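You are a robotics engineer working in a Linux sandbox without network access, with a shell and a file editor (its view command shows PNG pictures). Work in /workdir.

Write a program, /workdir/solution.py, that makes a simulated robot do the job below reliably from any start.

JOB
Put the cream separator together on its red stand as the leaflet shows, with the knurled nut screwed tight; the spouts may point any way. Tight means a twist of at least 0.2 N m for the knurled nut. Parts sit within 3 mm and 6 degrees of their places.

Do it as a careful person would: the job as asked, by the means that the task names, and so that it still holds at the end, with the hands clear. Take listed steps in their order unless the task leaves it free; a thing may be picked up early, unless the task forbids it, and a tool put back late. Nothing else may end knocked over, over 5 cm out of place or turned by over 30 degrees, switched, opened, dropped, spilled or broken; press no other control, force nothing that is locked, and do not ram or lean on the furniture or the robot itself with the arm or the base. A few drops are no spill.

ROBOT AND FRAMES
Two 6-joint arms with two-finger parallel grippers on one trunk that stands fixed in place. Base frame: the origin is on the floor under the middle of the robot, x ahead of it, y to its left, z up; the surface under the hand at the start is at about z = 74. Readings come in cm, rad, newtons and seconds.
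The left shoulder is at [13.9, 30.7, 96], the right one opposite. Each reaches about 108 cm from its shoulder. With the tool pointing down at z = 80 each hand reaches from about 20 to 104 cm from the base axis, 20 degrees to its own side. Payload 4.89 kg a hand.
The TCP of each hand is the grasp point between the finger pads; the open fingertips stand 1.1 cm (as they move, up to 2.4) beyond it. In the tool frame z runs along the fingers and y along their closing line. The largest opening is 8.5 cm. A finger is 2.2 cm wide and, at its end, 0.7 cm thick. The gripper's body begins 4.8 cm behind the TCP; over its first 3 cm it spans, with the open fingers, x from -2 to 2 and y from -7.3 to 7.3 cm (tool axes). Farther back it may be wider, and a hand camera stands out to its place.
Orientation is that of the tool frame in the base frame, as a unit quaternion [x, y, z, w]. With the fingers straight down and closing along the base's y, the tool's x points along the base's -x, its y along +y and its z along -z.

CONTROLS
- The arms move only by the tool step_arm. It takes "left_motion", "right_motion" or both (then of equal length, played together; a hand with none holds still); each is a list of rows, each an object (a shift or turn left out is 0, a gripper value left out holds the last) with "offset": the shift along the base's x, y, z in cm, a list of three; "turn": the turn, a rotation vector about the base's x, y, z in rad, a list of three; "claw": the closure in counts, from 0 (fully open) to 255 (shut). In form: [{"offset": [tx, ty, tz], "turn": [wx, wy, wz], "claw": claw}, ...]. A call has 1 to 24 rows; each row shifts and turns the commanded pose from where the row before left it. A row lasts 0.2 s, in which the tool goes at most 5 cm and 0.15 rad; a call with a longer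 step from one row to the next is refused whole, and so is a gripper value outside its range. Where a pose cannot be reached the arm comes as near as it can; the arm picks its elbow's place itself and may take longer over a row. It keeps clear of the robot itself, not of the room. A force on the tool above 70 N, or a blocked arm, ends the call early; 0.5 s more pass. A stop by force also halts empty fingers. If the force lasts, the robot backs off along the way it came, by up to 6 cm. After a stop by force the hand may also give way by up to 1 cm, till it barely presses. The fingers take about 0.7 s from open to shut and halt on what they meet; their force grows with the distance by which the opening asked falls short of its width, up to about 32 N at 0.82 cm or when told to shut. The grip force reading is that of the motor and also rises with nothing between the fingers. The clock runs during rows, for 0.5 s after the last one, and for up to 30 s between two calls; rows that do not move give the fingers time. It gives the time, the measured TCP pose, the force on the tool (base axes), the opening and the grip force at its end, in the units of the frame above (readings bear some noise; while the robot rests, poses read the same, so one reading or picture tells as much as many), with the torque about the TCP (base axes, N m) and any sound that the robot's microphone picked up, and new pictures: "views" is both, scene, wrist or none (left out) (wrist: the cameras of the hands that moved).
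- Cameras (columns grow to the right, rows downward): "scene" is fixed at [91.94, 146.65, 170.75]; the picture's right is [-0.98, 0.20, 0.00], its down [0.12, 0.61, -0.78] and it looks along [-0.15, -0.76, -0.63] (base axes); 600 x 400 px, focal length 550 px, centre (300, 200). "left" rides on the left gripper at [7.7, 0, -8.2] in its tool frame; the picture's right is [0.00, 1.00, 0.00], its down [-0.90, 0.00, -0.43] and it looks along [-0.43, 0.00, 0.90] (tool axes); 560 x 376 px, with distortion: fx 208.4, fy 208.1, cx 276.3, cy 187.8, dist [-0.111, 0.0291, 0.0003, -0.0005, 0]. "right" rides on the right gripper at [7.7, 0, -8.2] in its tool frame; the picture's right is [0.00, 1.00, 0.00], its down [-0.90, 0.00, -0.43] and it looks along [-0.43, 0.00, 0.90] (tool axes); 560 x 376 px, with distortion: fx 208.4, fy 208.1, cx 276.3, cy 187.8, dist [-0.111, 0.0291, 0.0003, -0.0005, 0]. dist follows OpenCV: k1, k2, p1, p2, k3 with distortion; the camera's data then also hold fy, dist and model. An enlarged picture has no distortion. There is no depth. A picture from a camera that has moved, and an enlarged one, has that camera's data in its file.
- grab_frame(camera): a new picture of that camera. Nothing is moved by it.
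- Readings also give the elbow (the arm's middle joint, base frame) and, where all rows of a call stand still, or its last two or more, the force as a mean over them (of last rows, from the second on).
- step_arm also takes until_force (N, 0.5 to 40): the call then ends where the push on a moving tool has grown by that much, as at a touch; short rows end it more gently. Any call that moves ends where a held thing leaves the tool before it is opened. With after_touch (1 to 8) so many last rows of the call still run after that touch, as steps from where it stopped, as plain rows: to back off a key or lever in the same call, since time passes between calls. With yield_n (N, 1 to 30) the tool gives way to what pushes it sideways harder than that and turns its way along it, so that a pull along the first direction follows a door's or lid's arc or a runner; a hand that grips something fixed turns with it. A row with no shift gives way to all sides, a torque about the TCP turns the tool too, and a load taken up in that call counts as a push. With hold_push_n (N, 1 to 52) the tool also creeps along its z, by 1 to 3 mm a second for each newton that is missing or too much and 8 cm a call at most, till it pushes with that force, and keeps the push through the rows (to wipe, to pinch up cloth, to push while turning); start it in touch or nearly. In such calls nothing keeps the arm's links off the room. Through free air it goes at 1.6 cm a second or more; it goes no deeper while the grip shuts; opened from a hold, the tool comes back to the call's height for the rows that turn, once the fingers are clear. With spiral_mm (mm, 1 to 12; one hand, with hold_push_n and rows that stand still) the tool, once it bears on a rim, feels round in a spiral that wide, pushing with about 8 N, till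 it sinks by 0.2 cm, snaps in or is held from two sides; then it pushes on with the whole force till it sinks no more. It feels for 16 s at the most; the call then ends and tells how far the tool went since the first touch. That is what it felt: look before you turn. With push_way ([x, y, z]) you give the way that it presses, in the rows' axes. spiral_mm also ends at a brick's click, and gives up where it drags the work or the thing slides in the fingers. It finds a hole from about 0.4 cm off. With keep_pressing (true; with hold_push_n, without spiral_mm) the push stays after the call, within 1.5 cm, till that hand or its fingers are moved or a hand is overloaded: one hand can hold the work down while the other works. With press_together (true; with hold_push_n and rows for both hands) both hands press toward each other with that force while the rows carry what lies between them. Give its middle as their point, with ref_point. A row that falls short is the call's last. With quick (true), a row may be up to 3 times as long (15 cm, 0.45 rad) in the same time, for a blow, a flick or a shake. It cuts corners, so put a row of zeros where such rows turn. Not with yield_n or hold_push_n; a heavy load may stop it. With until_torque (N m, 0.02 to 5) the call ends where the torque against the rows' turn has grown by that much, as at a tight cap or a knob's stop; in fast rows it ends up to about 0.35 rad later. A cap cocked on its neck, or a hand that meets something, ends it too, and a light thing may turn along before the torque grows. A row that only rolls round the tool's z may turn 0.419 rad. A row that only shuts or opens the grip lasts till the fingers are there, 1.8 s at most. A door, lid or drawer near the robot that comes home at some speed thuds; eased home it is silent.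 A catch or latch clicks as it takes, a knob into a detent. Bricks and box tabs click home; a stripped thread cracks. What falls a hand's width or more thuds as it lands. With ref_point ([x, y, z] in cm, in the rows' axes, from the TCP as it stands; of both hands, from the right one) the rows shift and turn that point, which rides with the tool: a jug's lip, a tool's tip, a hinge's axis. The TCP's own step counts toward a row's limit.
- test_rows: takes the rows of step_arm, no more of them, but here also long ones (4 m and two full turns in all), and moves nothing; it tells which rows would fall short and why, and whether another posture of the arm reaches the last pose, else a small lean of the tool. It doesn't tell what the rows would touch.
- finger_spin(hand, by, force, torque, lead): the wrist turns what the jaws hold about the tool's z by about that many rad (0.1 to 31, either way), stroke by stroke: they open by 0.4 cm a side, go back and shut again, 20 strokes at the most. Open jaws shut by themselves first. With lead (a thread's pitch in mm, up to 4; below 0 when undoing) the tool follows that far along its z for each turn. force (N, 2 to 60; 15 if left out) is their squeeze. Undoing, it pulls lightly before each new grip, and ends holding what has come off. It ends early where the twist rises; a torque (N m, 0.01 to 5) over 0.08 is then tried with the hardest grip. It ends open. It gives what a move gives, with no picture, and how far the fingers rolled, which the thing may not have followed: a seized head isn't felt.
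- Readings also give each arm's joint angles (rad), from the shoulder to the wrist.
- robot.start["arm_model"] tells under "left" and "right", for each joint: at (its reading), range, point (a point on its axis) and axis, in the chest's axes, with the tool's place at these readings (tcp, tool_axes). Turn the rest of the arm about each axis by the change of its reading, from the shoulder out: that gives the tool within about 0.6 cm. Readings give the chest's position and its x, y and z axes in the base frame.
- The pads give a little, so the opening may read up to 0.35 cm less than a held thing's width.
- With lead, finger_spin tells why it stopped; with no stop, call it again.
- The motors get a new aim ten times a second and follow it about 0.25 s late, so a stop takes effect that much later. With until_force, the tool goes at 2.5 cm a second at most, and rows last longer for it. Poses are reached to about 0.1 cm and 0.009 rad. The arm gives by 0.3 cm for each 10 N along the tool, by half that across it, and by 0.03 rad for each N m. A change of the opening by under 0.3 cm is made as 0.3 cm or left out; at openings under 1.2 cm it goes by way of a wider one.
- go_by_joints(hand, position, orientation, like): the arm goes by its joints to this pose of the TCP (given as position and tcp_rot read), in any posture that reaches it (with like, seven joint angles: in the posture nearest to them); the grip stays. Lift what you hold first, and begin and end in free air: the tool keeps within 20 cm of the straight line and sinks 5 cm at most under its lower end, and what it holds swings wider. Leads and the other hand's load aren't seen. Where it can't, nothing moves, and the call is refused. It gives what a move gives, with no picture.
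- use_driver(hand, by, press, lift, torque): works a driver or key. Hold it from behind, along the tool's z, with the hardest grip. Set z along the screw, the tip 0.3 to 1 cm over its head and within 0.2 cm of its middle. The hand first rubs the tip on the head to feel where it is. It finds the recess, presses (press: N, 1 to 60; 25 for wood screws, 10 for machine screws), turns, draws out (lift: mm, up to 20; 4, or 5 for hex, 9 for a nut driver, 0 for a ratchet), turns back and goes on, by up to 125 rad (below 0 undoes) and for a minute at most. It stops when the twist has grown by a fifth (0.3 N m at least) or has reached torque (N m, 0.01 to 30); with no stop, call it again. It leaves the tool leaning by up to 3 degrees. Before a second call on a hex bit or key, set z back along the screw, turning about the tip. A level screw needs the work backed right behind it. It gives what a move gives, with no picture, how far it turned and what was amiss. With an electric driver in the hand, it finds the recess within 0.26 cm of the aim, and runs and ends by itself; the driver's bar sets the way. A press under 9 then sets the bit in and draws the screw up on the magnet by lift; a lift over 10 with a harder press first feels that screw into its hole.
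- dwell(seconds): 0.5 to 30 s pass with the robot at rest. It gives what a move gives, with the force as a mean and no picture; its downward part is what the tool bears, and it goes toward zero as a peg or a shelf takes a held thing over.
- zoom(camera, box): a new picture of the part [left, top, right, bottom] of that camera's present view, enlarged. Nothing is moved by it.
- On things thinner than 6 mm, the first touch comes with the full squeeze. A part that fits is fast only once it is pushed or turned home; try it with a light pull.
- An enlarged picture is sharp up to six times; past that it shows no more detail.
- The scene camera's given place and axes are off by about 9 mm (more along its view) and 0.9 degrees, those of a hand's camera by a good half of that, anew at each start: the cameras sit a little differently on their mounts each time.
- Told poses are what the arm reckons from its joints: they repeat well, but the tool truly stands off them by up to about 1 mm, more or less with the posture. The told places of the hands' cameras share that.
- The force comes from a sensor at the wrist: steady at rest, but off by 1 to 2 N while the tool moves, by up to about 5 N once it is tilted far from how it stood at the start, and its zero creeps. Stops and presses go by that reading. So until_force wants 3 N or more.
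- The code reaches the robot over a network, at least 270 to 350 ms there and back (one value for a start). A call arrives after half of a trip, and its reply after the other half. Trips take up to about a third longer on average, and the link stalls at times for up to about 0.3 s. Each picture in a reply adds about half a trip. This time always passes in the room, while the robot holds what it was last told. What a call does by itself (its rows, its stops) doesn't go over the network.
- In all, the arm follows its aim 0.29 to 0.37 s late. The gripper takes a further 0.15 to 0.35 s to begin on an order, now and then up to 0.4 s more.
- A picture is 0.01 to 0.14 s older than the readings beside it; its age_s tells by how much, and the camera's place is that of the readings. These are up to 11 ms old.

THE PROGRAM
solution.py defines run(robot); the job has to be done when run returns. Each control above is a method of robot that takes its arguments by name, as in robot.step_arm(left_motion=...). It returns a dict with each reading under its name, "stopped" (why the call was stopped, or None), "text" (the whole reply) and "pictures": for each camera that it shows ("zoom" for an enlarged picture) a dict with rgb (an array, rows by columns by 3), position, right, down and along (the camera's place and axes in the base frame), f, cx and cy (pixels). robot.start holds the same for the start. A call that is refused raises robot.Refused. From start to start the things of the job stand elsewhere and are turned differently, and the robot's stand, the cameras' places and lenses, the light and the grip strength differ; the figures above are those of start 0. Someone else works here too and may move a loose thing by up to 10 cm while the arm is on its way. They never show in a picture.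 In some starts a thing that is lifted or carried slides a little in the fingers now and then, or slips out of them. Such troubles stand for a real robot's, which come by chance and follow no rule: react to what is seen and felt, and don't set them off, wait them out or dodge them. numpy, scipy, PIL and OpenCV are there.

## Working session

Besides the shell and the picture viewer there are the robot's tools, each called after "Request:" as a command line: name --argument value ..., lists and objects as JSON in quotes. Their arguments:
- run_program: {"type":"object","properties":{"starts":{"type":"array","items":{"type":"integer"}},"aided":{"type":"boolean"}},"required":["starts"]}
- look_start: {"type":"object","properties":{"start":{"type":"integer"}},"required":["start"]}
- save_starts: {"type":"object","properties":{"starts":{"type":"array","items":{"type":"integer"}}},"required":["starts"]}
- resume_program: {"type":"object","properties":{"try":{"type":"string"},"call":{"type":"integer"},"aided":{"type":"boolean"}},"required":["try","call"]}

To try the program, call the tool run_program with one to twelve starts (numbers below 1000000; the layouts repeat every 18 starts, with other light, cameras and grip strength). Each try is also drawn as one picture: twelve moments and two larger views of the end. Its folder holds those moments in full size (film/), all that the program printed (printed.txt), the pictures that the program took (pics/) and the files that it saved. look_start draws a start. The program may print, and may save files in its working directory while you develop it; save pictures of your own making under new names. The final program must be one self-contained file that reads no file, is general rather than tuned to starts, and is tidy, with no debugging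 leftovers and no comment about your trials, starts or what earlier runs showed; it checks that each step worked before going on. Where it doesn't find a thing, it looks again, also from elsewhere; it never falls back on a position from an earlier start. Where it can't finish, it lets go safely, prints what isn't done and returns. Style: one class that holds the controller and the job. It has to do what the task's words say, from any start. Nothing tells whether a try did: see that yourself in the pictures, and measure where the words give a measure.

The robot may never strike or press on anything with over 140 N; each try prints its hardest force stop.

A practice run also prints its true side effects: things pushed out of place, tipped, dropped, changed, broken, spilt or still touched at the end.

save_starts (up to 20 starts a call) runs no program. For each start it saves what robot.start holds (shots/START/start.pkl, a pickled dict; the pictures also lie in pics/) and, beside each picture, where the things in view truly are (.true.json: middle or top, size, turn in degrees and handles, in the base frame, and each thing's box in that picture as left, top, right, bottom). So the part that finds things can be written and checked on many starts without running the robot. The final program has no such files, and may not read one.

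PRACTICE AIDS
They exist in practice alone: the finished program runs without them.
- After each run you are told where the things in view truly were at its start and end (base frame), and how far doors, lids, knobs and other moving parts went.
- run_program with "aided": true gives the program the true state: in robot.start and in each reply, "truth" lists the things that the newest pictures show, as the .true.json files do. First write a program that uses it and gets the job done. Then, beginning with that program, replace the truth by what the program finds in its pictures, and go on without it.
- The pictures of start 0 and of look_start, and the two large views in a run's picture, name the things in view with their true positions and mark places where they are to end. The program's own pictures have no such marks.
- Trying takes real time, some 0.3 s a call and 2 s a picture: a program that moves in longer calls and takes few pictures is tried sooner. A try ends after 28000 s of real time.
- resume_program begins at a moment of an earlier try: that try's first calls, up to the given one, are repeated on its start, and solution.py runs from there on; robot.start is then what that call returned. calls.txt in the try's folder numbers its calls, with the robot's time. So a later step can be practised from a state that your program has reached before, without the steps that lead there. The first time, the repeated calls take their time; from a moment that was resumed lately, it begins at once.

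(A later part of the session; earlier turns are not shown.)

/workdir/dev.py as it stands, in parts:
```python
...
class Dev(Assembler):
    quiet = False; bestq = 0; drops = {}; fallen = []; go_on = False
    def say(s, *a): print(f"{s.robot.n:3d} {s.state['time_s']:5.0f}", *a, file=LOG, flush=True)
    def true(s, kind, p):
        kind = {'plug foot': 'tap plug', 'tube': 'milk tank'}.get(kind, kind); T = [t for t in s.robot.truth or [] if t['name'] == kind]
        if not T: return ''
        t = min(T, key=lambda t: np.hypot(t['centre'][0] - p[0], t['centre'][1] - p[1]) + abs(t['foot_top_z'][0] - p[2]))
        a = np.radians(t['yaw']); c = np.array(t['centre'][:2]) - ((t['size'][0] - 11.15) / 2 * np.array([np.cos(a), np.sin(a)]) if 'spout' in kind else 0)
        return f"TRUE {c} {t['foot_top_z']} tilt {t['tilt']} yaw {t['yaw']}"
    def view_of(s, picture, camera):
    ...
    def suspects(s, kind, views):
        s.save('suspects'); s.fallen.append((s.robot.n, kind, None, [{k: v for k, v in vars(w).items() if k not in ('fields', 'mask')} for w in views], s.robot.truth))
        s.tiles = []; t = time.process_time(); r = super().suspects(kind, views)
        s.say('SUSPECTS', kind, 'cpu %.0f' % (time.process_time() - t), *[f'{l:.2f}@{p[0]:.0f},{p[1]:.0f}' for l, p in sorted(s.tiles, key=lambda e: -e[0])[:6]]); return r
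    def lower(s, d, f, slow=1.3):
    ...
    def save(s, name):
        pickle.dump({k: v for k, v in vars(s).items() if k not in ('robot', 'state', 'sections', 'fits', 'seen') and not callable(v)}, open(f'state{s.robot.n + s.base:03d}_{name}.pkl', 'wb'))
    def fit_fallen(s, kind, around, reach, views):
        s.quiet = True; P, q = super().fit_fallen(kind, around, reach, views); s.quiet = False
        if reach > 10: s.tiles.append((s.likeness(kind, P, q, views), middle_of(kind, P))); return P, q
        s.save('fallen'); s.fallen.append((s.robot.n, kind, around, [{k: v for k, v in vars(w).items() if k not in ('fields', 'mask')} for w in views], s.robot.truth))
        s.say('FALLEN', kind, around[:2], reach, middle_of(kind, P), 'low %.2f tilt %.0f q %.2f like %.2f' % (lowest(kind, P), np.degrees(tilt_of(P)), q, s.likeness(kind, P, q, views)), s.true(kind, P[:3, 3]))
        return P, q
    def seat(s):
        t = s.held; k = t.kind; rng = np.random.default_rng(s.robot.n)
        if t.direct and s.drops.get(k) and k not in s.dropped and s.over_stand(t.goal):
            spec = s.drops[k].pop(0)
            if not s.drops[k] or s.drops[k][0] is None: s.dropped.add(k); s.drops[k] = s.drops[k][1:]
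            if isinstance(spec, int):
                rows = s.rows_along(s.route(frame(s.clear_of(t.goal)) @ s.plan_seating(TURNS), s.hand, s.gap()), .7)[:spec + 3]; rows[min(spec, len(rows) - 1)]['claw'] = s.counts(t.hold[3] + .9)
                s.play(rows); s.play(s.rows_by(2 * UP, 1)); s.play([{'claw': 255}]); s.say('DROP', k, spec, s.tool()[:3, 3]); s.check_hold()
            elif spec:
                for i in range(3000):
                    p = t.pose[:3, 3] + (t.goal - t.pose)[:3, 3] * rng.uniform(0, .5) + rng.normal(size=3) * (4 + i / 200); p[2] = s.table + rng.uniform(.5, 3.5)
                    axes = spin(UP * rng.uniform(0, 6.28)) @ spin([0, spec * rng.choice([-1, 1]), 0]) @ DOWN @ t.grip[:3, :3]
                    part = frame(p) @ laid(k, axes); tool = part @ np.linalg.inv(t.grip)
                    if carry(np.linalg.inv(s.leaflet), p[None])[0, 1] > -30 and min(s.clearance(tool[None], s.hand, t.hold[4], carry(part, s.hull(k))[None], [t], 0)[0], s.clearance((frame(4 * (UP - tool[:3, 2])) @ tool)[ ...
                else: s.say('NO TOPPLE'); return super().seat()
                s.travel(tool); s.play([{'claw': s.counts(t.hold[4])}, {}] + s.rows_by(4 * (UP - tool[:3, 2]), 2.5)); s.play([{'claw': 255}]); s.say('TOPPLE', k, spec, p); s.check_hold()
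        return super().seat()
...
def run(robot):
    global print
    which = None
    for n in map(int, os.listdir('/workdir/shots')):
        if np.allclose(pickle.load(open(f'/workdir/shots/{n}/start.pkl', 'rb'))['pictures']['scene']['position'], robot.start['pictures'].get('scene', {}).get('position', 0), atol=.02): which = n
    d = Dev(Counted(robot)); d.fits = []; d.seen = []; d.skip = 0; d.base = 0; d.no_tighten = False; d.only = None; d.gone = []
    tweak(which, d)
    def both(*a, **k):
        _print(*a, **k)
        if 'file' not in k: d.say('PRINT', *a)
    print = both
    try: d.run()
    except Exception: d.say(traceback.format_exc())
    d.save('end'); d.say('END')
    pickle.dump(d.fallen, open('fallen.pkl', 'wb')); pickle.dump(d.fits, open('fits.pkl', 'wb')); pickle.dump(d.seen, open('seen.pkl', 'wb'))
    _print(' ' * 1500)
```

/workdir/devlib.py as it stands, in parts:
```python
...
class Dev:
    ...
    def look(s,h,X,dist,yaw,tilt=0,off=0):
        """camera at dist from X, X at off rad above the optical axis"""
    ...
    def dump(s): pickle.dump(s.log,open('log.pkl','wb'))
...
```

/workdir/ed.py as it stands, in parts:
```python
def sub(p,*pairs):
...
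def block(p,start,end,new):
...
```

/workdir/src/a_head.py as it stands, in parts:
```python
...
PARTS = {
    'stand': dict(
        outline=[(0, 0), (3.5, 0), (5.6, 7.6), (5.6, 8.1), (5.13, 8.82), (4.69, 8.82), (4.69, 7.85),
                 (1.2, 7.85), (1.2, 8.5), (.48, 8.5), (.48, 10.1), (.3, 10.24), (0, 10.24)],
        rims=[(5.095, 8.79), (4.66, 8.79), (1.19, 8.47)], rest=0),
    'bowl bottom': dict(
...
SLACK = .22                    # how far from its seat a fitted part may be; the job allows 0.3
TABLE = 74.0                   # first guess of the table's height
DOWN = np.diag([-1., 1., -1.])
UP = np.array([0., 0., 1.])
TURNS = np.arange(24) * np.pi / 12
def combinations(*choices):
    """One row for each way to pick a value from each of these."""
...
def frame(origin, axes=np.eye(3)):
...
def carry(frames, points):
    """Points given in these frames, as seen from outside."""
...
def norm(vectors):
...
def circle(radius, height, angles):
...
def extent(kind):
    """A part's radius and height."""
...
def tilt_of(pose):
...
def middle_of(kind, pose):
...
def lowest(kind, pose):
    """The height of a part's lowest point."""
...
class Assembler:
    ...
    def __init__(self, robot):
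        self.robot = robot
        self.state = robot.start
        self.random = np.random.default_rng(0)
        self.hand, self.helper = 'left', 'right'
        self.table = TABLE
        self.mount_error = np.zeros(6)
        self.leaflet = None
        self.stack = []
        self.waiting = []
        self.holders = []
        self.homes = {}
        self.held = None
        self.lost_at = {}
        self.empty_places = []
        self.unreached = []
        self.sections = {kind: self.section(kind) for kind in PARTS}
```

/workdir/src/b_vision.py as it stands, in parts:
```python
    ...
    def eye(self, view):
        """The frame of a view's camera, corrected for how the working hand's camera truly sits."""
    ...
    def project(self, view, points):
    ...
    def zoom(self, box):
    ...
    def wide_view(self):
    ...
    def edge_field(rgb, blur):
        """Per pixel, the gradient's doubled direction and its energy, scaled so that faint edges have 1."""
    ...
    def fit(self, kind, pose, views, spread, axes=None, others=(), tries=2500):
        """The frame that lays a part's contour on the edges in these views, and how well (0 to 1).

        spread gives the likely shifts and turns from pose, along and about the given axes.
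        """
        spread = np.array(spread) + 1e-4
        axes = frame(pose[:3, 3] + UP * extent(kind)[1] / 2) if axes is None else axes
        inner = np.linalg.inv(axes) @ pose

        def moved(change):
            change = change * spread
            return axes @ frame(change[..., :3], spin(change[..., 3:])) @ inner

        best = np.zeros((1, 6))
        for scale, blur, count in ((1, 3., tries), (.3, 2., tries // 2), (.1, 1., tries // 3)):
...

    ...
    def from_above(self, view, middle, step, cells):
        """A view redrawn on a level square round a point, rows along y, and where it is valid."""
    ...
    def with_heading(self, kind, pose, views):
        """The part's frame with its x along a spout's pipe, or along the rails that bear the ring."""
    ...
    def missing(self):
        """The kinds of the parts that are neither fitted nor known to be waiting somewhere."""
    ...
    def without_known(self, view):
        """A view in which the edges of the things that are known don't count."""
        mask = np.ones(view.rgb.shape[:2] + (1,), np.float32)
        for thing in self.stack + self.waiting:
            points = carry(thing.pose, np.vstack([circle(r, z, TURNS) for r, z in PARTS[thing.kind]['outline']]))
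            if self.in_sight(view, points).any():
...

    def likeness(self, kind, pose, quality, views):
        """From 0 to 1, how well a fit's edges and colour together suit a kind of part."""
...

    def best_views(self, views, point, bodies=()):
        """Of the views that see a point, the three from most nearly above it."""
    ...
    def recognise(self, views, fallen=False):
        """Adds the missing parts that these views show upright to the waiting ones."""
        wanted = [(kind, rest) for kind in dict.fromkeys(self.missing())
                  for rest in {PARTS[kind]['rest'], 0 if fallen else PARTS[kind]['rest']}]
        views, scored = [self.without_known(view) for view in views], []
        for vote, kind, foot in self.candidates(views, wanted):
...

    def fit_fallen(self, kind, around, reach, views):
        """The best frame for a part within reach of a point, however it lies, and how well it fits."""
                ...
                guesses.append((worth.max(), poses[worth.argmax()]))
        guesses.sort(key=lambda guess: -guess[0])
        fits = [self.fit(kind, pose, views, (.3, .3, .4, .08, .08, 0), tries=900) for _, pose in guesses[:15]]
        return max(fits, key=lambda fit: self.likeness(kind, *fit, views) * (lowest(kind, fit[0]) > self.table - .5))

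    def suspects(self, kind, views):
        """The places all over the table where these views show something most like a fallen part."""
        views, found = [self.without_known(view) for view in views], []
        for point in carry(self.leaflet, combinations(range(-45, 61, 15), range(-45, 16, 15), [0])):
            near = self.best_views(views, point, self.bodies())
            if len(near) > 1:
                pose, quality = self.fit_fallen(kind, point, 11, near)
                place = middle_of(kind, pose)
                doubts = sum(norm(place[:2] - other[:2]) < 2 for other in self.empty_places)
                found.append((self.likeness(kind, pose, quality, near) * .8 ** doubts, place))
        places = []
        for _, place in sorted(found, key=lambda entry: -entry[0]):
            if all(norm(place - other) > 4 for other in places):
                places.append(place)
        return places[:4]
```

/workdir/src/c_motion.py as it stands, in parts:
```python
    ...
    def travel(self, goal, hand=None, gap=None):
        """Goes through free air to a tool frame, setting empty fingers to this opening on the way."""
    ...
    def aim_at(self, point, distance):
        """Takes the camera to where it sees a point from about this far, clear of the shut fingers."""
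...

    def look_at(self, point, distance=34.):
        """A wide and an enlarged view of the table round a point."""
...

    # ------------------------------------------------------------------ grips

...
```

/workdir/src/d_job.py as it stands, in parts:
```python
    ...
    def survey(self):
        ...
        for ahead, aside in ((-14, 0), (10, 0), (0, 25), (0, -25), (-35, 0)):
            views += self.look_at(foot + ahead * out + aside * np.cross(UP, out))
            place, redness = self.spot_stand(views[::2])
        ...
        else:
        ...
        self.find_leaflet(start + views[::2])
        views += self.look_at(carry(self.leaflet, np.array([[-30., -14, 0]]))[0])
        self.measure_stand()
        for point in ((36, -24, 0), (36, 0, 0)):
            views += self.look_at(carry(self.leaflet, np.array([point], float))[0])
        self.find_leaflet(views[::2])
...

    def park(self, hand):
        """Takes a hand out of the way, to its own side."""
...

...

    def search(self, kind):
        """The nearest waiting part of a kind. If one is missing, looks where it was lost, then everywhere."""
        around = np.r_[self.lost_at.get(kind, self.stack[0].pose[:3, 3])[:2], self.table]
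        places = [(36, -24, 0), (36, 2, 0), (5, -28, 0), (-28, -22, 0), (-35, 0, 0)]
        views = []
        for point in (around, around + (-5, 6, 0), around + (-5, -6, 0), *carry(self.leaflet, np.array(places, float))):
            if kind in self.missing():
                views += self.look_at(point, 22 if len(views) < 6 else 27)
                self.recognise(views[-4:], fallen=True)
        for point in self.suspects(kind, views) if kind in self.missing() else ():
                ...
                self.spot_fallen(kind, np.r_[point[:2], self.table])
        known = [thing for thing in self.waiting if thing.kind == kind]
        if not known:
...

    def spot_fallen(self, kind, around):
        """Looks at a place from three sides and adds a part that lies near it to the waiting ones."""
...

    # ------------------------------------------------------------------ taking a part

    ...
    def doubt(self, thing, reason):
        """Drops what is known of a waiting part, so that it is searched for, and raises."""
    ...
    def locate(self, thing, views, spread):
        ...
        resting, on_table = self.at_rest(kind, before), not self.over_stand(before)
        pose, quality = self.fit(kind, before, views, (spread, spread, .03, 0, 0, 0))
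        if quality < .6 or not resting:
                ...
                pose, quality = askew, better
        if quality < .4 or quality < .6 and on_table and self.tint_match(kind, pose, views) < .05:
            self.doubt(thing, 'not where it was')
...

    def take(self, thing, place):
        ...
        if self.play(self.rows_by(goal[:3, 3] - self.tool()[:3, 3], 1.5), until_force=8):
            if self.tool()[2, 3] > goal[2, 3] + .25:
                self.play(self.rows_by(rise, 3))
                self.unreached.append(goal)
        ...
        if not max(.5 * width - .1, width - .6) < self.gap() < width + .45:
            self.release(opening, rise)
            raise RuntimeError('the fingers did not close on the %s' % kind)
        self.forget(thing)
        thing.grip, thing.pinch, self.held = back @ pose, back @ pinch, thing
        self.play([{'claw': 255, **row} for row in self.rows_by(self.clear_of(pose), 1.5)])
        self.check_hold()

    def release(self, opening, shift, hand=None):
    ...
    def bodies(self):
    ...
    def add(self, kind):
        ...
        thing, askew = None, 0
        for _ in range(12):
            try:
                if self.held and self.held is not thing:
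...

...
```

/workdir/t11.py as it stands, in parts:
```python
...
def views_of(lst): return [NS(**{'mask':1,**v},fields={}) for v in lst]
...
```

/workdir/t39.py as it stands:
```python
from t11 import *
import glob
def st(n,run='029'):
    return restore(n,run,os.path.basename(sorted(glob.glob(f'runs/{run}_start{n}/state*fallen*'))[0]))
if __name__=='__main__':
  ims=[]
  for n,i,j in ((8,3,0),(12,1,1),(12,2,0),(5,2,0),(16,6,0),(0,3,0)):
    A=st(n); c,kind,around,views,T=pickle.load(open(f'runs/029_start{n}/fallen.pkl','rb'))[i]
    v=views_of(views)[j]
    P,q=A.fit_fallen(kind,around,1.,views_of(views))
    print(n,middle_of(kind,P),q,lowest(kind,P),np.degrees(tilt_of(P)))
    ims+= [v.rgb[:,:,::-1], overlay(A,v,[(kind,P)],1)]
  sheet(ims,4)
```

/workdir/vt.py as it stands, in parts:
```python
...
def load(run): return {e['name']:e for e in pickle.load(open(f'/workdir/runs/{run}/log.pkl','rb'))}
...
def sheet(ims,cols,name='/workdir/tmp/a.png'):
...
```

View /workdir/tmp/a.png

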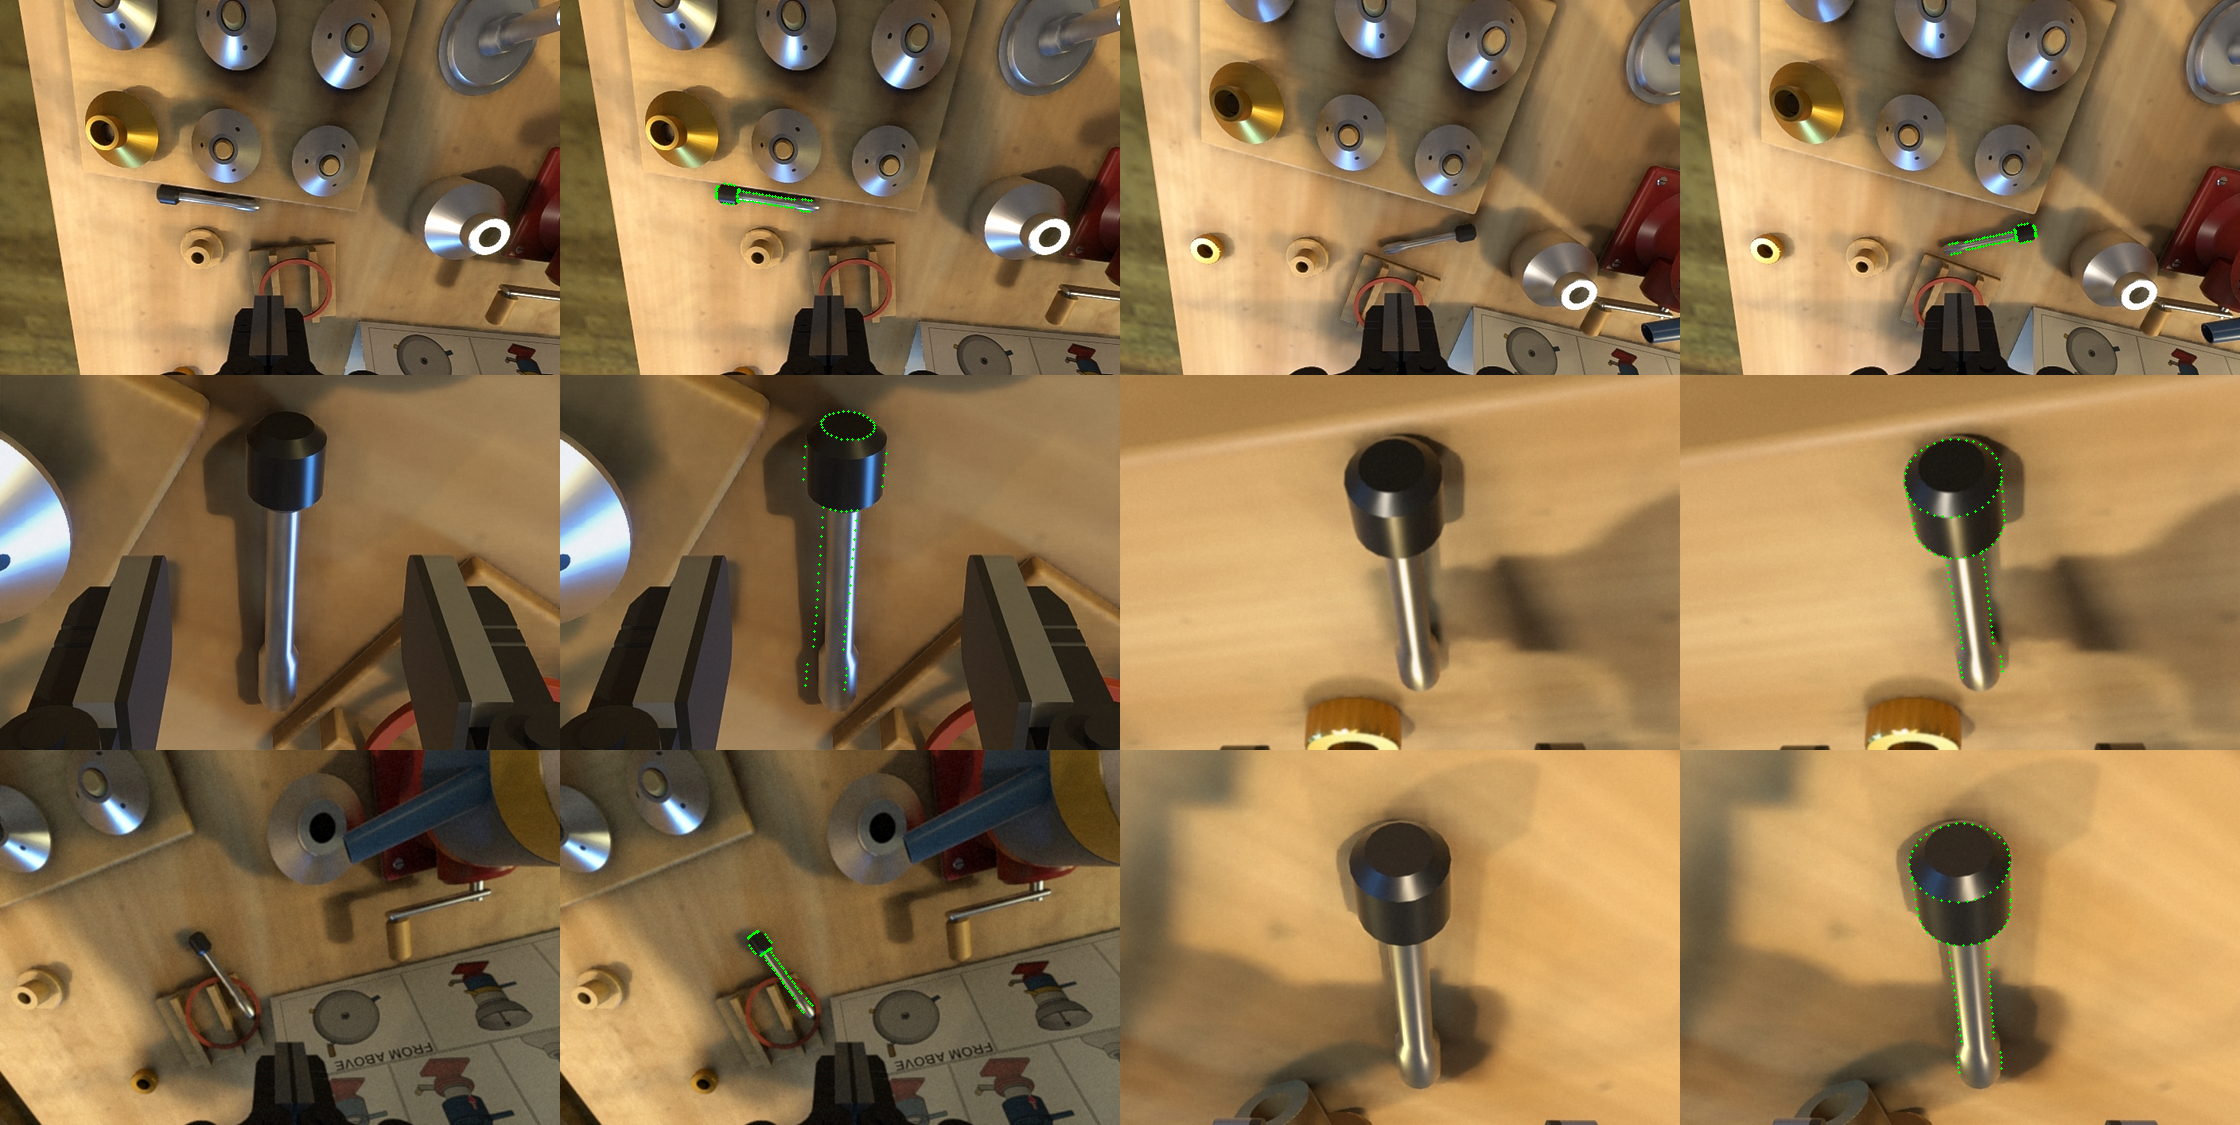

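```bash
cd /workdir; for r in 028 029; do for d in runs/${r}_*; do echo $d $(stat -c %y $d/solution.py | cut -c12-19) $(stat -c %y $d/film.png | cut -c12-19) $(wc -l < $d/calls.txt) $(ls $d/pics | wc -l); done; done; ls runs | tr '\n' ' ' | cut -c1-3000; du -sh runs; df -h /workdir | tail -1
```

```text
runs/028_start108 03:37:32 00:00:00 314 158
runs/028_start109 03:37:54 00:00:00 302 150
runs/028_start110 03:37:59 00:00:00 333 332
runs/028_start111 03:38:20 00:00:00 335 164
runs/028_start112 03:37:34 00:00:00 331 156
runs/028_start113 03:37:31 00:00:00 293 144
runs/028_start114 03:38:23 00:00:00 301 152
runs/028_start115 03:37:55 00:00:00 321 162
runs/028_start116 03:37:59 00:00:00 355 212
runs/028_start117 03:37:33 00:00:00 306 152
runs/028_start118 03:38:22 00:00:00 294 152
runs/028_start119 03:38:19 00:00:00 301 146
runs/029_start0 05:42:45 00:00:00 225 214
runs/029_start1 05:42:24 00:00:00 591 640
runs/029_start12 05:41:57 00:00:00 521 592
runs/029_start13 05:41:57 00:00:00 703 790
runs/029_start15 05:42:50 00:00:00 757 866
runs/029_start16 05:42:23 00:00:00 245 210
runs/029_start17 05:42:22 00:00:00 1163 1402
runs/029_start3 05:41:56 00:00:00 213 116
runs/029_start4 05:42:45 00:00:00 239 160
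runs/029_start5 05:42:48 00:00:00 195 144
runs/029_start8 05:42:22 00:00:00 548 652
runs/029_start9 05:41:56 00:00:00 260 184
002_start1 003_start4 004_start0 005_start0 006_start0 007_start0 008_start0 009_start0 009_start13 009_start15 009_start2 009_start3 009_start7 010_start0 010_start1 010_start5 010_start8 011_start0 011_start1 011_start10 011_start11 011_start12 011_start13 011_start3 011_start4 011_start5 011_start7 011_start8 011_start9 012_start0 012_start10 012_start11 012_start3 012_start4 012_start7 012_start8 012_start9 013_start18 013_start20 013_start21 013_start22 013_start23 013_start24 013_start25 013_start27 013_start32 013_start33 013_start34 013_start35 014_start0 014_start1 014_start10 014_start11 014_start12 014_start13 014_start2 014_start3 014_start5 014_start6 014_start8 014_start9 015_start12 016_start12 017_start12 018_start12 019_start12 020_start12 021_start12 021_start27 021_start36 021_start37 021_start38 021_start41 021_start42 021_start44 021_start45 021_start46 021_start47 021_start49 022_start0 022_start10 022_start11 022_start14 022_start2 022_start3 022_start4 022_start5 022_start6 022_start7 022_start8 022_start9 023_start11 023_start14 023_start5 023_start9 024_start9 025_start9 026_start9 027_start9 028_start108 028_start109 028_start110 028_start111 028_start112 028_start113 028_start114 028_start115 028_start116 028_start117 028_start118 028_start119 029_start0 029_start1 029_start12 029_start13 029_start15 029_start16 029_start17 029_start3 029_start4 029_start5 029_start8 029_start9 
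11G	runs
/dev/vda        252G   12G   70G  15% /
```

```bash
cd /workdir; for n in 13 15 17; do echo == $n; grep -E "TOPPLE|FALLEN|SUSPECTS|PRINT|LAY|GIVEUP|grip bowl hood" runs/029_start$n/log.txt | grep -A9 "TOPPLE bowl hood" | cut -c1-200; done; grep -c "NO TOPPLE" runs/029_start*/log.txt; tail -3 runs/029_start12/calls.txt; head -5 runs/029_start12/calls.txt | cut -c1-200
```

```text
== 13
136   326 TOPPLE bowl hood 1.3 [59.43 15.13 77.31]
136   326 PRINT Trying again: the bowl hood slipped from the fingers
160   360 SUSPECTS bowl hood cpu 335 0.57@70,-17 0.57@73,5 0.47@108,73 0.45@72,-16 0.40@67,11 0.37@124,58
169   402 FALLEN bowl hood [ 70.44 -16.72] 4 [ 73.91 -16.06  78.46] low 74.87 tilt 94 q 0.10 like 0.07 TRUE [66.7 11.3] [72.2, 82.4] tilt 113 yaw -19.0
178   417 FALLEN bowl hood [72.89  4.57] 4 [76.12  3.52 77.32] low 73.74 tilt 97 q 0.85 like 0.55 TRUE [66.7 11.3] [72.2, 82.4] tilt 113 yaw -19.0
178   417 PRINT Trying again: the bowl hood is out of reach
202   453 SUSPECTS bowl hood cpu 319 0.58@70,-17 0.54@73,5 0.48@108,74 0.45@72,-16 0.39@68,65 0.35@123,54
211   494 FALLEN bowl hood [ 70.37 -16.85] 4 [ 74.5  -16.5   77.32] low 73.73 tilt 96 q 0.11 like 0.07 TRUE [66.7 11.3] [72.2, 82.4] tilt 113 yaw -19.0
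220   509 FALLEN bowl hood [73.01  4.61] 4 [76.87  2.73 77.19] low 73.60 tilt 97 q 0.68 like 0.44 TRUE [66.7 11.3] [72.2, 82.4] tilt 113 yaw -19.0
220   509 PRINT Trying again: the bowl hood is out of reach
== 15
136   311 TOPPLE bowl hood 1.3 [59.21 17.96 77.31]
136   311 PRINT Trying again: the bowl hood slipped from the fingers
160   344 SUSPECTS bowl hood cpu 334 0.55@71,-15 0.54@73,-15 0.44@110,74 0.42@76,2 0.42@125,57 0.32@67,10
169   385 FALLEN bowl hood [ 71.19 -15.39] 4 [ 73.91 -15.95  78.69] low 75.11 tilt 98 q 0.15 like 0.10 TRUE [66.5 10.2] [70.9, 83.3] tilt 120 yaw -37.0
179   403 FALLEN bowl hood [110.12  73.97] 4 [114.69  73.29  78.16] low 74.66 tilt 131 q 0.28 like 0.25 TRUE [66.5 10.2] [70.9, 83.3] tilt 120 yaw -37.0
188   419 FALLEN bowl hood [75.84  2.15] 4 [79.71 -0.07 78.34] low 74.76 tilt 99 q 0.92 like 0.60 TRUE [66.5 10.2] [70.9, 83.3] tilt 120 yaw -37.0
188   419 PRINT Trying again: the bowl hood is out of reach
212   451 SUSPECTS bowl hood cpu 321 0.58@73,-15 0.55@71,-15 0.44@111,70 0.39@125,57 0.38@77,1 0.34@67,10
221   492 FALLEN bowl hood [ 73.08 -14.65] 4 [ 75.28 -17.01  76.78] low 73.55 tilt 122 q 0.11 like 0.07 TRUE [66.5 10.2] [70.9, 83.3] tilt 120 yaw -37.0
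231   513 FALLEN bowl hood [110.81  70.05] 4 [116.18  69.53  78.37] low 74.76 tilt 135 q 0.30 like 0.26 TRUE [66.5 10.2] [70.9, 83.3] tilt 120 yaw -37.0
== 17
138   320 TOPPLE bowl hood 1.3 [55.63 27.   74.93]
138   320 PRINT Trying again: the bowl hood slipped from the fingers
162   354 SUSPECTS bowl hood cpu 343 0.47@55,30 0.41@71,-10 0.40@109,75 0.39@75,7 0.35@133,51 0.32@41,-14
171   395 FALLEN bowl hood [55.33 30.2 ] 4 [55.31 30.21 77.03] low 73.86 tilt 120 q 0.63 like 0.31 TRUE [55.3 30.2] [71.4, 82.9] tilt 120 yaw 71.0
180   410 FALLEN bowl hood [71.41 -9.54] 4 [71.36 -7.73 76.83] low 73.57 tilt 117 q 0.10 like 0.06 TRUE [55.3 30.2] [71.4, 82.9] tilt 120 yaw 71.0
189   429 FALLEN bowl hood [108.78  74.75] 4 [112.61  75.62  78.3 ] low 74.82 tilt 130 q 0.32 like 0.26 TRUE [55.3 30.2] [71.4, 82.9] tilt 120 yaw 71.0
198   444 FALLEN bowl hood [74.86  7.31] 4 [75.6   8.13 77.12] low 73.53 tilt 97 q 0.66 like 0.43 TRUE [55.3 30.2] [71.4, 82.9] tilt 120 yaw 71.0
198   444 PRINT Trying again: the bowl hood is out of reach
222   480 SUSPECTS bowl hood cpu 324 0.45@55,30 0.44@109,75 0.43@74,7 0.43@69,-10 0.41@69,-10 0.34@28,-2
231   520 FALLEN bowl hood [55.32 30.2 ] 4 [55.33 30.22 77.04] low 73.88 tilt 120 q 0.61 like 0.31 TRUE [55.3 30.2] [71.4, 82.9] tilt 120 yaw 71.0
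runs/029_start0/log.txt:0
runs/029_start1/log.txt:2
runs/029_start12/log.txt:0
runs/029_start13/log.txt:2
runs/029_start15/log.txt:2
runs/029_start16/log.txt:1
runs/029_start17/log.txt:2
runs/029_start3/log.txt:0
runs/029_start4/log.txt:2
runs/029_start5/log.txt:1
runs/029_start8/log.txt:0
runs/029_start9/log.txt:2
519 1113.3 s zoom
520 1119.3 s step_arm
521 1120.4 s step_arm
1 3.0 s step_arm
2 5.3 s step_arm
3 5.7 s grab_frame
4 6.2 s zoom
5 9.3 s step_arm
```

```bash
cd /workdir; cat ed.py; cp -r src src_v2; cat > e9.py <<'E'
from ed import *
V='src/b_vision.py'; J='src/d_job.py'; H='src/a_head.py'; M='src/c_motion.py'
sub(H,"        self.leaflet = None\n","        self.leaflet = None\n        self.first_looks = []\n")
sub(V,"""        mask = np.ones(view.rgb.shape[:2] + (1,), np.float32)
        for thing in self.stack + self.waiting:
            points = carry(thing.pose, np.vstack([circle(r, z, TURNS)""","""        mask = np.ones(view.rgb.shape[:2] + (1,), np.float32) * view.mask
        for thing in self.stack + self.waiting:
            points = carry(thing.pose, np.vstack([circle(r, z, TURNS)""")
sub(V,"""    def likeness(self""",'''    def only_new(self, view, old):
        """A view in which the edges that an older one from the same place has too don't count."""
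        marks = carry(self.eye(view), combinations((-20, 0, 20), (-15, 0, 15), [42]))
        warp = cv2.findHomography(self.project(old, marks), self.project(view, marks))[0]
        older = cv2.warpPerspective(old.rgb, warp, view.rgb.shape[1::-1], borderMode=cv2.BORDER_REPLICATE)
        now, then = (self.edge_field(rgb, 1.5)[..., 2] for rgb in (view.rgb, older))
        view.mask = np.float32(now > 3 * cv2.dilate(then, None) + .3)[..., None]
        return self.without_known(view)

    def likeness(self''')
sub(V,"axes = frame(pose[:3, 3] + UP * extent(kind)[1] / 2) if axes is None else axes","axes = frame(middle_of(kind, pose)) if axes is None else axes")
sub(V,"""        wanted = [(kind, rest) for kind in dict.fromkeys(self.missing())
                  for rest in {PARTS[kind]['rest'], 0 if fallen else PARTS[kind]['rest']}]
""","""        wanted = [(kind, PARTS[kind]['rest']) for kind in dict.fromkeys(self.missing())]
        wanted += [(kind, 0) for kind, rest in wanted if fallen and rest and kind != 'tap plug']
""")
s=open(V).read(); i=s.index("        guesses.sort(key=lambda guess: -guess[0])")
s=s[:i]+'''        guesses.sort(key=lambda guess: -guess[0])
        fits = [self.fit(kind, pose, views, (.3, .3, 0, 0, 0, .05), tries=300) for _, pose in guesses[:15]]
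        fits.sort(key=lambda fit: -self.likeness(kind, *fit, views))
        for pose, _ in fits[:6]:
            pose, quality = self.fit(kind, pose, views, (.3, .3, .4, .1, .1, .05), tries=1500)
            if lowest(kind, pose) > self.table - .25:
                fits.append((pose, quality - .04))
        return max(fits, key=lambda fit: self.likeness(kind, *fit, views))

    def suspects(self, kind, views):
        """The places where the edges that count in these views are most like those of a fallen part."""
        middle, step, cells = np.r_[self.stack[0].pose[:2, 3], self.table + 1.5], .5, 280
        total, cover = 0, 1
        for view in views:
            image, valid = self.from_above(SimpleNamespace(**{**vars(view), 'rgb': view.mask}), middle, step, cells)
            total, cover = total + image * valid, cover + valid
        density, found = cv2.GaussianBlur(total / cover, (0, 0), .3 * max(extent(kind)) / step + 1), []
        for _ in range(14):
            cell = cv2.minMaxLoc(density)[3]
            cv2.circle(density, cell, int(5 / step), 0, -1)
            point = middle + np.r_[np.array(cell) + .5 - cells / 2, 0] * step
            near = self.best_views(views, point, self.bodies())
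            pose, quality = self.fit_fallen(kind, point, 4, near) if near else (frame(point), 0)
            place = middle_of(kind, pose)
            doubts = sum(norm(place[:2] - other[:2]) < 2 for other in self.empty_places)
            found.append((self.likeness(kind, pose, quality, near) * .8 ** doubts, place))
        places = []
        for _, place in sorted(found, key=lambda entry: -entry[0]):
            if all(norm(place - other) > 3 for other in places):
                places.append(place)
        return places[:4]
'''
open(V,'w').write(s)
sub(J,"views += self.look_at(foot + ahead * out + aside * np.cross(UP, out))","views += self.first_look(foot + ahead * out + aside * np.cross(UP, out))")
sub(J,"views += self.look_at(carry(self.leaflet, np.array([[-30., -14, 0]]))[0])","views += self.first_look(carry(self.leaflet, np.array([[-30., -14, 0]]))[0])")
s=open(J).read(); s=s.replace("views += self.look_at(carry(self.leaflet, np.array([point], float))[0])","views += self.first_look(carry(self.leaflet, np.array([point], float))[0])"); open(J,'w').write(s)
sub(J,"    def park(self",'''    def first_look(self, point):
        """Views of the table round a point. They are kept, to tell later what is new there."""
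        views = self.look_at(point)
        self.first_looks.append((self.tool(), views))
        return views

    def park(self''')
block(J,"    def search(self","        known = [thing for",'''    def search(self, kind):
        """The nearest waiting part of a kind. If one is missing, looks where it was lost, then everywhere."""
        around = np.r_[self.lost_at.get(kind, self.stack[0].pose[:3, 3])[:2], self.table]
        self.scan(kind, around + [(0, 0, 0), (-5, 6, 0), (-5, -6, 0)], 22)
        if kind in self.missing():
            self.find_new(kind)
        places = np.array([(36., -24, 0), (36, 2, 0), (5, -28, 0), (-28, -22, 0), (-35, 0, 0)])
        self.scan(kind, carry(self.leaflet, places), 27)
''')
block(J,"    def spot_fallen(self","    # ------------------------------------------------------------------ taking a part",'''    def scan(self, kind, points, distance):
        """Looks at one point after another for upright parts, till none of this kind is missing."""
        views = []
        for point in points:
            if kind in self.missing():
                views += self.look_at(point, distance)
                self.recognise(views[-4:], fallen=True)

    def find_new(self, kind):
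        """Repeats the first looks, and looks closely at what is new in them till the part is found."""
        views = []
        for tool, old in self.first_looks:
            with suppress(RuntimeError):
                self.travel(tool, gap=0)
                views += map(self.only_new, self.look(), old)
        for point in self.suspects(kind, views) if views else ():
            if kind in self.missing():
                self.spot_fallen(kind, np.r_[point[:2], self.table])

    def spot_fallen(self, kind, around):
        """Looks at a place from three sides and adds a part that lies near it to the waiting ones."""
        views = [self.without_known(self.look_at(around + shift, 20)[1]) for shift in circle(6, 0, TURNS[4::8])]
        pose, quality = self.fit_fallen(kind, around, 3.2, views)
        if self.likeness(kind, pose, quality, views) > .3:
            self.waiting.append(SimpleNamespace(kind=kind, pose=self.with_heading(kind, pose, views)))

''')
block(M,"    def look_at(self","    # ------------------------------------------------------------------ grips",'''    def look(self):
        """A wide and an enlarged view from where the hand is."""
        rows, columns = self.robot.start['pictures'][self.hand]['rgb'].shape[:2]
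        return [self.wide_view(), self.zoom([.2 * columns, .08 * rows, .8 * columns, .68 * rows])]

    def look_at(self, point, distance=34.):
        self.aim_at(point, distance)
        return self.look()

''')
block(J,"        pose, quality = self.fit(kind, before, views, (spread, spread, .03, 0, 0, 0))","        if quality < .4 or quality",'''        lying = on_table and tilt_of(before) > 1     # its height is known better than one view could tell it
        pose, quality = self.fit(kind, before, views, (spread, spread, .03, 0, 0, .03 * lying))
        if quality < (.45 if lying else .6) or not (resting or lying):
            fits = [self.fit(kind, before, views, (spread, spread, .4, .12, .12, 0), tries=9000)]
            if on_table and not resting and fits[0][1] < .75:
                fits.append(self.fit_fallen(kind, middle_of(kind, before), 2.4, views))
            for askew, better in fits:
                if better > max(quality + .05, .55) and lowest(kind, askew) > self.table - .5:
                    pose, quality = askew, better
''')
sub(J,"""            if self.tool()[2, 3] > goal[2, 3] + .25:
""","""            if self.tool()[2, 3] > goal[2, 3] + (.25 if tilt_of(pose) < 1 else 1.1):
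""")
sub(J,"""            self.release(opening, rise)
            raise RuntimeError('the fingers did not close on the %s' % kind)
""","""            self.release(opening, rise)
            thing.misses = getattr(thing, 'misses', 0) + 1
            if thing.misses > 1:
                self.doubt(thing, 'not between the fingers')
            raise RuntimeError('the fingers did not close on the %s' % kind)
""")
E
python3 e9.py && ./build.sh && sed -n '/def search/,/def take/p' src/d_job.py; cat mock.py | head -60
```

```text
def sub(p,*pairs):
    s=open(p).read()
    for a,b in zip(pairs[::2],pairs[1::2]):
        assert s.count(a)==1,(p,a,s.count(a))
        s=s.replace(a,b)
    open(p,'w').write(s)
def block(p,start,end,new):
    s=open(p).read(); i=s.index(start); j=s.index(end,i) if end else len(s); open(p,'w').write(s[:i]+new+s[j:])
    def search(self, kind):
        """The nearest waiting part of a kind. If one is missing, looks where it was lost, then everywhere."""
        around = np.r_[self.lost_at.get(kind, self.stack[0].pose[:3, 3])[:2], self.table]
        self.scan(kind, around + [(0, 0, 0), (-5, 6, 0), (-5, -6, 0)], 22)
        if kind in self.missing():
            self.find_new(kind)
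        places = np.array([(36., -24, 0), (36, 2, 0), (5, -28, 0), (-28, -22, 0), (-35, 0, 0)])
        self.scan(kind, carry(self.leaflet, places), 27)
        known = [thing for thing in self.waiting if thing.kind == kind]
        if not known:
            doubted, self.empty_places = self.empty_places, []
            raise (RuntimeError if doubted else LookupError)('the %s is nowhere to be seen' % kind)
        return min(known, key=lambda thing: norm(thing.pose[:2, 3] - self.stack[0].pose[:2, 3]) -
                   99 * (not self.at_rest(kind, thing.pose)))

    def scan(self, kind, points, distance):
        """Looks at one point after another for upright parts, till none of this kind is missing."""
        views = []
        for point in points:
            if kind in self.missing():
                views += self.look_at(point, distance)
                self.recognise(views[-4:], fallen=True)

    def find_new(self, kind):
        """Repeats the first looks, and looks closely at what is new in them till the part is found."""
        views = []
        for tool, old in self.first_looks:
            with suppress(RuntimeError):
                self.travel(tool, gap=0)
                views += map(self.only_new, self.look(), old)
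        for point in self.suspects(kind, views) if views else ():
            if kind in self.missing():
                self.spot_fallen(kind, np.r_[point[:2], self.table])

    def spot_fallen(self, kind, around):
        """Looks at a place from three sides and adds a part that lies near it to the waiting ones."""
        views = [self.without_known(self.look_at(around + shift, 20)[1]) for shift in circle(6, 0, TURNS[4::8])]
        pose, quality = self.fit_fallen(kind, around, 3.2, views)
        if self.likeness(kind, pose, quality, views) > .3:
            self.waiting.append(SimpleNamespace(kind=kind, pose=self.with_heading(kind, pose, views)))

    # ------------------------------------------------------------------ taking a part

    def forget(self, thing):
        self.waiting = [other for other in self.waiting if other is not thing]

    def doubt(self, thing, reason):
        """Drops what is known of a waiting part, so that it is searched for, and raises."""
        self.forget(thing)
        self.lost_at.setdefault(thing.kind, thing.pose[:3, 3])
        self.empty_places.append(middle_of(thing.kind, thing.pose))
        raise RuntimeError('the %s is %s' % (thing.kind, reason))

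    def locate(self, thing, views, spread):
        """Measures a waiting part anew and tells how far from its known place it is."""
        kind, before = thing.kind, thing.pose
        resting, on_table = self.at_rest(kind, before), not self.over_stand(before)
        lying = on_table and tilt_of(before) > 1     # its height is known better than one view could tell it
        pose, quality = self.fit(kind, before, views, (spread, spread, .03, 0, 0, .03 * lying))
        if quality < (.45 if lying else .6) or not (resting or lying):
            fits = [self.fit(kind, before, views, (spread, spread, .4, .12, .12, 0), tries=9000)]
            if on_table and not resting and fits[0][1] < .75:
                fits.append(self.fit_fallen(kind, middle_of(kind, before), 2.4, views))
            for askew, better in fits:
                if better > max(quality + .05, .55) and lowest(kind, askew) > self.table - .5:
                    pose, quality = askew, better
        if quality < .4 or quality < .6 and on_table and self.tint_match(kind, pose, views) < .05:
            self.doubt(thing, 'not where it was')
        for level in self.table + np.array([0, PARTS[kind]['rest']]):
            if pose[2, 2] > np.cos(.08) and .1 < abs(pose[2, 3] - level) < .5:
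                flat, fair = self.fit(kind, frame([*pose[:2, 3], level], upright(pose)), views, (.2, .2, 0, 0, 0, 0))
                pose = flat if fair > quality - .15 else pose
        if kind == 'rubber ring' and not resting:
            pose = self.with_heading(kind, pose, views)
        if kind not in self.missing():
            self.lost_at.pop(kind, None)
        thing.pose = pose
        return norm(pose[:3, 3] - before[:3, 3]) + 8 * norm(pose[:3, :3] - before[:3, :3]).max()

    def take(self, thing, place):
"""kinematic stand-in for planner debugging: vision answers from truth"""
from vt import *
class Refused(Exception): pass
class Mock:
    Refused=Refused
    def __init__(s,n):
        s.n=n; s.start=pickle.load(open(f'shots/{n}/start.pkl','rb')); s.st={k:v for k,v in s.start.items()}; s.t=0; s.A=None; s.calls=0; s.minroom=[]
    def step_arm(s,until_force=None,until_torque=None,hold_push_n=None,spiral_mm=None,push_way=None,**k):
        (h,rows),=k.items(); h=h.split('_')[0]; A=s.A; assert 0<len(rows)<=24; s.st=dict(s.st); s.st['stopped']=None; s.t+=.9; s.calls+=1
        T=frame(s.st[h+'_position'],Rotation.from_quat(s.st[h+'_tcp_rot']).as_matrix())
        for r in rows:
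            o,w=np.array(r.get('offset',[0,0,0])),np.array(r.get('turn',[0,0,0.]))
            assert norm(o)<=5 and (norm(w)<=.15 or (norm(o)==0 and norm(w)<.419)),r
            T=frame(T[:3,3]+o,spin(w)@T[:3,:3]); s.t+=max(.2,norm(o)/2.5 if until_force else 0)
            if A.arm(T[None],h,0)[2][0]<-1: print('   UNREACH',h,T[:3,3],A.arm(T[None],h,0)[2])
            if 'claw' in r:
                s.st[h+'_finger_gap']=max(8.5*(1-r['claw']/255),s.width if len(rows)==1 or A.held else 0); s.t+=1 if len(r)==1 else 0
            if until_force in (5,12) and A.held and (T@A.held.grip)[2,3]<A.held.goal[2,3]+(.85 if 'nut' in A.held.kind else 0): s.st['stopped']='force'; break
            if until_torque:
                s.rolled+=norm(w)
                if s.rolled>33: s.st['stopped']='torque'; break
        s.st[h+'_position']=T[:3,3]; s.st[h+'_tcp_rot']=Rotation.from_matrix(T[:3,:3]).as_quat(); return s.st
    def zoom(s,camera,box): s.t+=.6; return {'pictures':{'zoom':s.start['pictures'][camera]}}
    def grab_frame(s,camera): s.t+=.6; return s.start
class M(Assembler):
    def spot_stand(s,v): return np.array([72.55,-26.1,74] if s.B else [69.65,32.95,74]),2
    LF={2:(80.9,23.35,-133.8),3:(72.65,-42.7,179.6),4:(74.5,-40,176.5),5:(81.5,23.25,-131.7),6:(83.35,27.1,-135.2),7:(74.1,-41.35,179.3),0:(83.6,24.55,-136.3),10:(82.7,26.8,-130.5),11:(80.4,26.55,-137.4),14:(81.46,24,-137.5),8:(82.2,23.8,-133.5),9:(79,25.3,-133.2)}
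    def find_leaflet(s,v):
        if s.robot.n in s.LF: x,y,a=s.LF[s.robot.n]; s.leaflet=frame([x,y,74])@turned(np.radians(a)); return
        s.leaflet=frame([74+s.j*.5,-41.5+s.j*.6,74])@turned(3.125) if s.B else frame([82+s.j*.7,23.3+s.j*.7,74])@turned(-2.356)
    def calibrate(s,v): return True
    def recognise(s,v,fallen=False):
        if not hasattr(s,'all'): s.all=[NS(kind=k,pose=frame(p)@turned(a-(1.57 if 'ring' in k else 0))) for k,p,a in s.T]
        s.waiting=[t for t in s.all if not any(t is u for u in s.stack)]
    def fit(s,kind,pose,*a,**k): return pose,.9
    def tint_match(s,*a): return 1
    def shows_rubber(s,*a): return True
    def twist_home(s,*a): return True
    def drag(s,sp,p): s.robot.width=1.4; a=sp.pose[:3,3].copy(); r=s.pipe_pinch(sp,sp.pose)[1]; super().drag(sp,p); s.note.append(f"DRAG r{r:.1f} t{p[:3,2].round(2)} {a[:2].round(1)}->{sp.pose[:2,3].round(1)} wall{s.ways_to_take(sp)[2].max():.1f}")
    def swing_pipe(s,sp): super().swing_pipe(sp); s.note.append(f"SWING ->{np.degrees(np.arctan2(*sp.pose[1::-1,0])):.0f}")
    def plan_sweep(s,sp,pts):
        w=super().plan_sweep(sp,pts)
        if w is not None: s.note.append(f'sweep r{s.room_without(sp,w,1.8).round(1)} t{w[:,:2,2].round(2).tolist()} yaw{s.poses_of(w,s.hand)[:,3].round(1)}')
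        return w
    def with_heading(s,k,p,v): return p
    def plan_grip(s,t): s.robot.width=t.hold[3]; return super().plan_grip(t)
    def take(s,t,p): super().take(t,p); q=s.poses_of(s.tool()[None],s.hand)[0]; s.note.append(f"{t.kind[:8]} y{q[3]:.1f} t{-q[5]:.1f} r{s.clearance(frame(-3*UP)@s.tool()[None],s.hand,2,near=s.waiting[:0]+[t])[0]:.1f}")
    def hold_hood(s,t):
        s.robot.width=7.2; super().hold_hood(t); s.robot.width=2.95; s.robot.rolled=0; q=s.poses_of(s.tool(s.helper)[None],s.helper)[0]; s.note.append(f"HOLD y{q[3]:.2f} t{-q[5]:.1f} r{s.clearance(s.tool(s.helper)[None],s.helper,8,near=s.stack)[0]:.1f}")
    def roll_rows(s,a,st):
        if a>0 and not s.note[-1].startswith('str'): s.note.append(f'stroke {a:.1f}')
        return super().roll_rows(a,st)
if __name__=='__main__':
  for n in map(int,sys.argv[1:]):
    r=Mock(n); A=M(r); r.A=A; A.B=n in(3,4,7); A.T=truth(n); A.note=[]; A.j=(n%3-1)*2; t0=time.time(); r.width=0
    if len(A.T)!=16: print(n,'truth has',len(A.T),'missing',set(ORDER)-{t[0] for t in A.T})
    A.run(); print(n,f't={r.t:.0f} calls={r.calls} cpu={time.time()-t0:.0f}','|'.join(A.note))
```

```bash
cd /workdir; cat > e10.py <<'E'
from ed import *
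J='src/d_job.py'; H='src/a_head.py'
sub(J,"        for _ in range(12):\n            try:","        for _ in range(ATTEMPTS):\n            try:")
sub(H,"TABLE = 74.0 ","ATTEMPTS = 12                  # for each part\nTABLE = 74.0 ")
sub('dev.py',"('robot', 'state', 'sections', 'fits', 'seen')","('robot', 'state', 'sections', 'fits', 'seen', 'first_looks')",
 "s.save('suspects'); s.fallen.append((s.robot.n, kind, None, [{k: v for k, v in vars(w).items() if k not in ('fields', 'mask')} for w in views], s.robot.truth))",
 "s.save('suspects'); s.fallen.append((s.robot.n, kind, None, [{k: v for k, v in vars(w).items() if k != 'fields'} for w in views], s.robot.truth)); s.ranking = True",
 "r = super().suspects(kind, views)\n","r = super().suspects(kind, views); s.ranking = False\n",
 "*[f'{l:.2f}@{p[0]:.0f},{p[1]:.0f}' for l, p in sorted(s.tiles, key=lambda e: -e[0])[:6]]); return r","*[f'#{i}:{l:.2f}@{p[0]:.0f},{p[1]:.0f}' for i, (l, p) in sorted(enumerate(s.tiles), key=lambda e: -e[1][0])[:6]], s.true(kind, r[0])); return r",
 "if reach > 10:","if s.ranking:","quiet = False; bestq","ranking = quiet = False; bestq",
 "p[2] = s.table + rng.uniform(.5, 3.5)","p[2] = s.table + rng.uniform(.5, 3.5 + i / 400)",
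 "pickle.dump(d.fallen,","pickle.dump([(t, [{k: v for k, v in vars(w).items() if k != 'fields'} for w in ws]) for t, ws in d.first_looks], open('first.pkl', 'wb')); pickle.dump(d.fallen,")
E
python3 e10.py; cat > plan.py <<'E'
RESUME = None
ATTEMPTS = 8
SLACKS = {'necked disc': .8, 'bowl hood': .4, 'knurled nut': .5}
def tweak(which, d):
    d.go_on = True; d.no_tighten = True
    if which in (8, 0, 3, 12, 7, 2):
        d.only = ['skim milk spout', 'cream spout', 'float chamber', 'float', 'milk tank', 'tap plug']
        d.drops = {'tap plug': {8: [4, 1], 0: [2, 0], 3: [5, 2], 7: [3, 1], 12: [6, 3], 2: [0, 4]}[which]}
        if which in (7, 2, 0): d.drops['float'] = [1.9]
    else:
        d.only = ['bowl bottom'] + 5 * ['skimming disc'] + ['necked disc', 'bowl hood', 'knurled nut']
        d.drops = {'knurled nut': [1.5, 6]}
        if which in (1, 13, 4): d.drops['bowl hood'] = [1.3]
        else: d.drops['skimming disc'] = [0., None, 0., None, 0., None, 0., None, 1.9]
        if which in (15, 4): d.drops['bowl bottom'] = [1.2]
        if which in (1, 17): d.drops['necked disc'] = [1.7]
E
./build.sh; python3 mock.py 0 3 | cut -c1-150; cat > t40.py <<'E'
from t39 import *
# smoke test of only_new / suspects with two searches of one run
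A=st(12); F=[f for f in pickle.load(open('runs/029_start12/fallen.pkl','rb')) if f[2] is None]
a,b=views_of(F[0][3]),views_of(F[1][3])
for v,o in zip(a,b): print(norm(v.place[:3,3]-o.place[:3,3]).round(2),end=' ')
vs=[A.only_new(v,o) for v,o in zip(a[6:],b[6:])]
t=time.time(); print(A.suspects('tap plug',vs),time.time()-t)
sheet([im for v in vs[:6] for im in (v.rgb[:,:,::-1],np.uint8(v.mask*255).repeat(3,2))],4)
E
python3 t40.py
```

```text
The separator is put together.
0 t=582 calls=168 cpu=6 bowl bot y-0.7 t-0.0 r6.8|rubber r y-2.3 t-0.8 r3.2|skimming y0.0 t-0.0 r3.9|skimming y0.3 t-0.0 r4.2|skimming y0.0 t-0.0 r3.8
The separator is put together.
3 t=671 calls=193 cpu=15 bowl bot y-0.2 t-0.0 r8.3|rubber r y0.2 t-0.8 r1.9|skimming y-0.9 t-0.0 r3.9|skimming y-0.6 t-0.0 r4.2|skimming y-0.9 t-0.0 r
0.44 0.45 0.31 0.31 0.47 0.47 0.1 0.09 0.07 0.1 0.1 0.1 0.14 0.11 0.16 0.14 [array([ 22.12, -36.55,  75.76]), array([ 26.28, -39.94,  74.76]), array([44.52, 96.43, 74.76]), array([49.48, 92.98, 75.76])] 17.01423192024231
```

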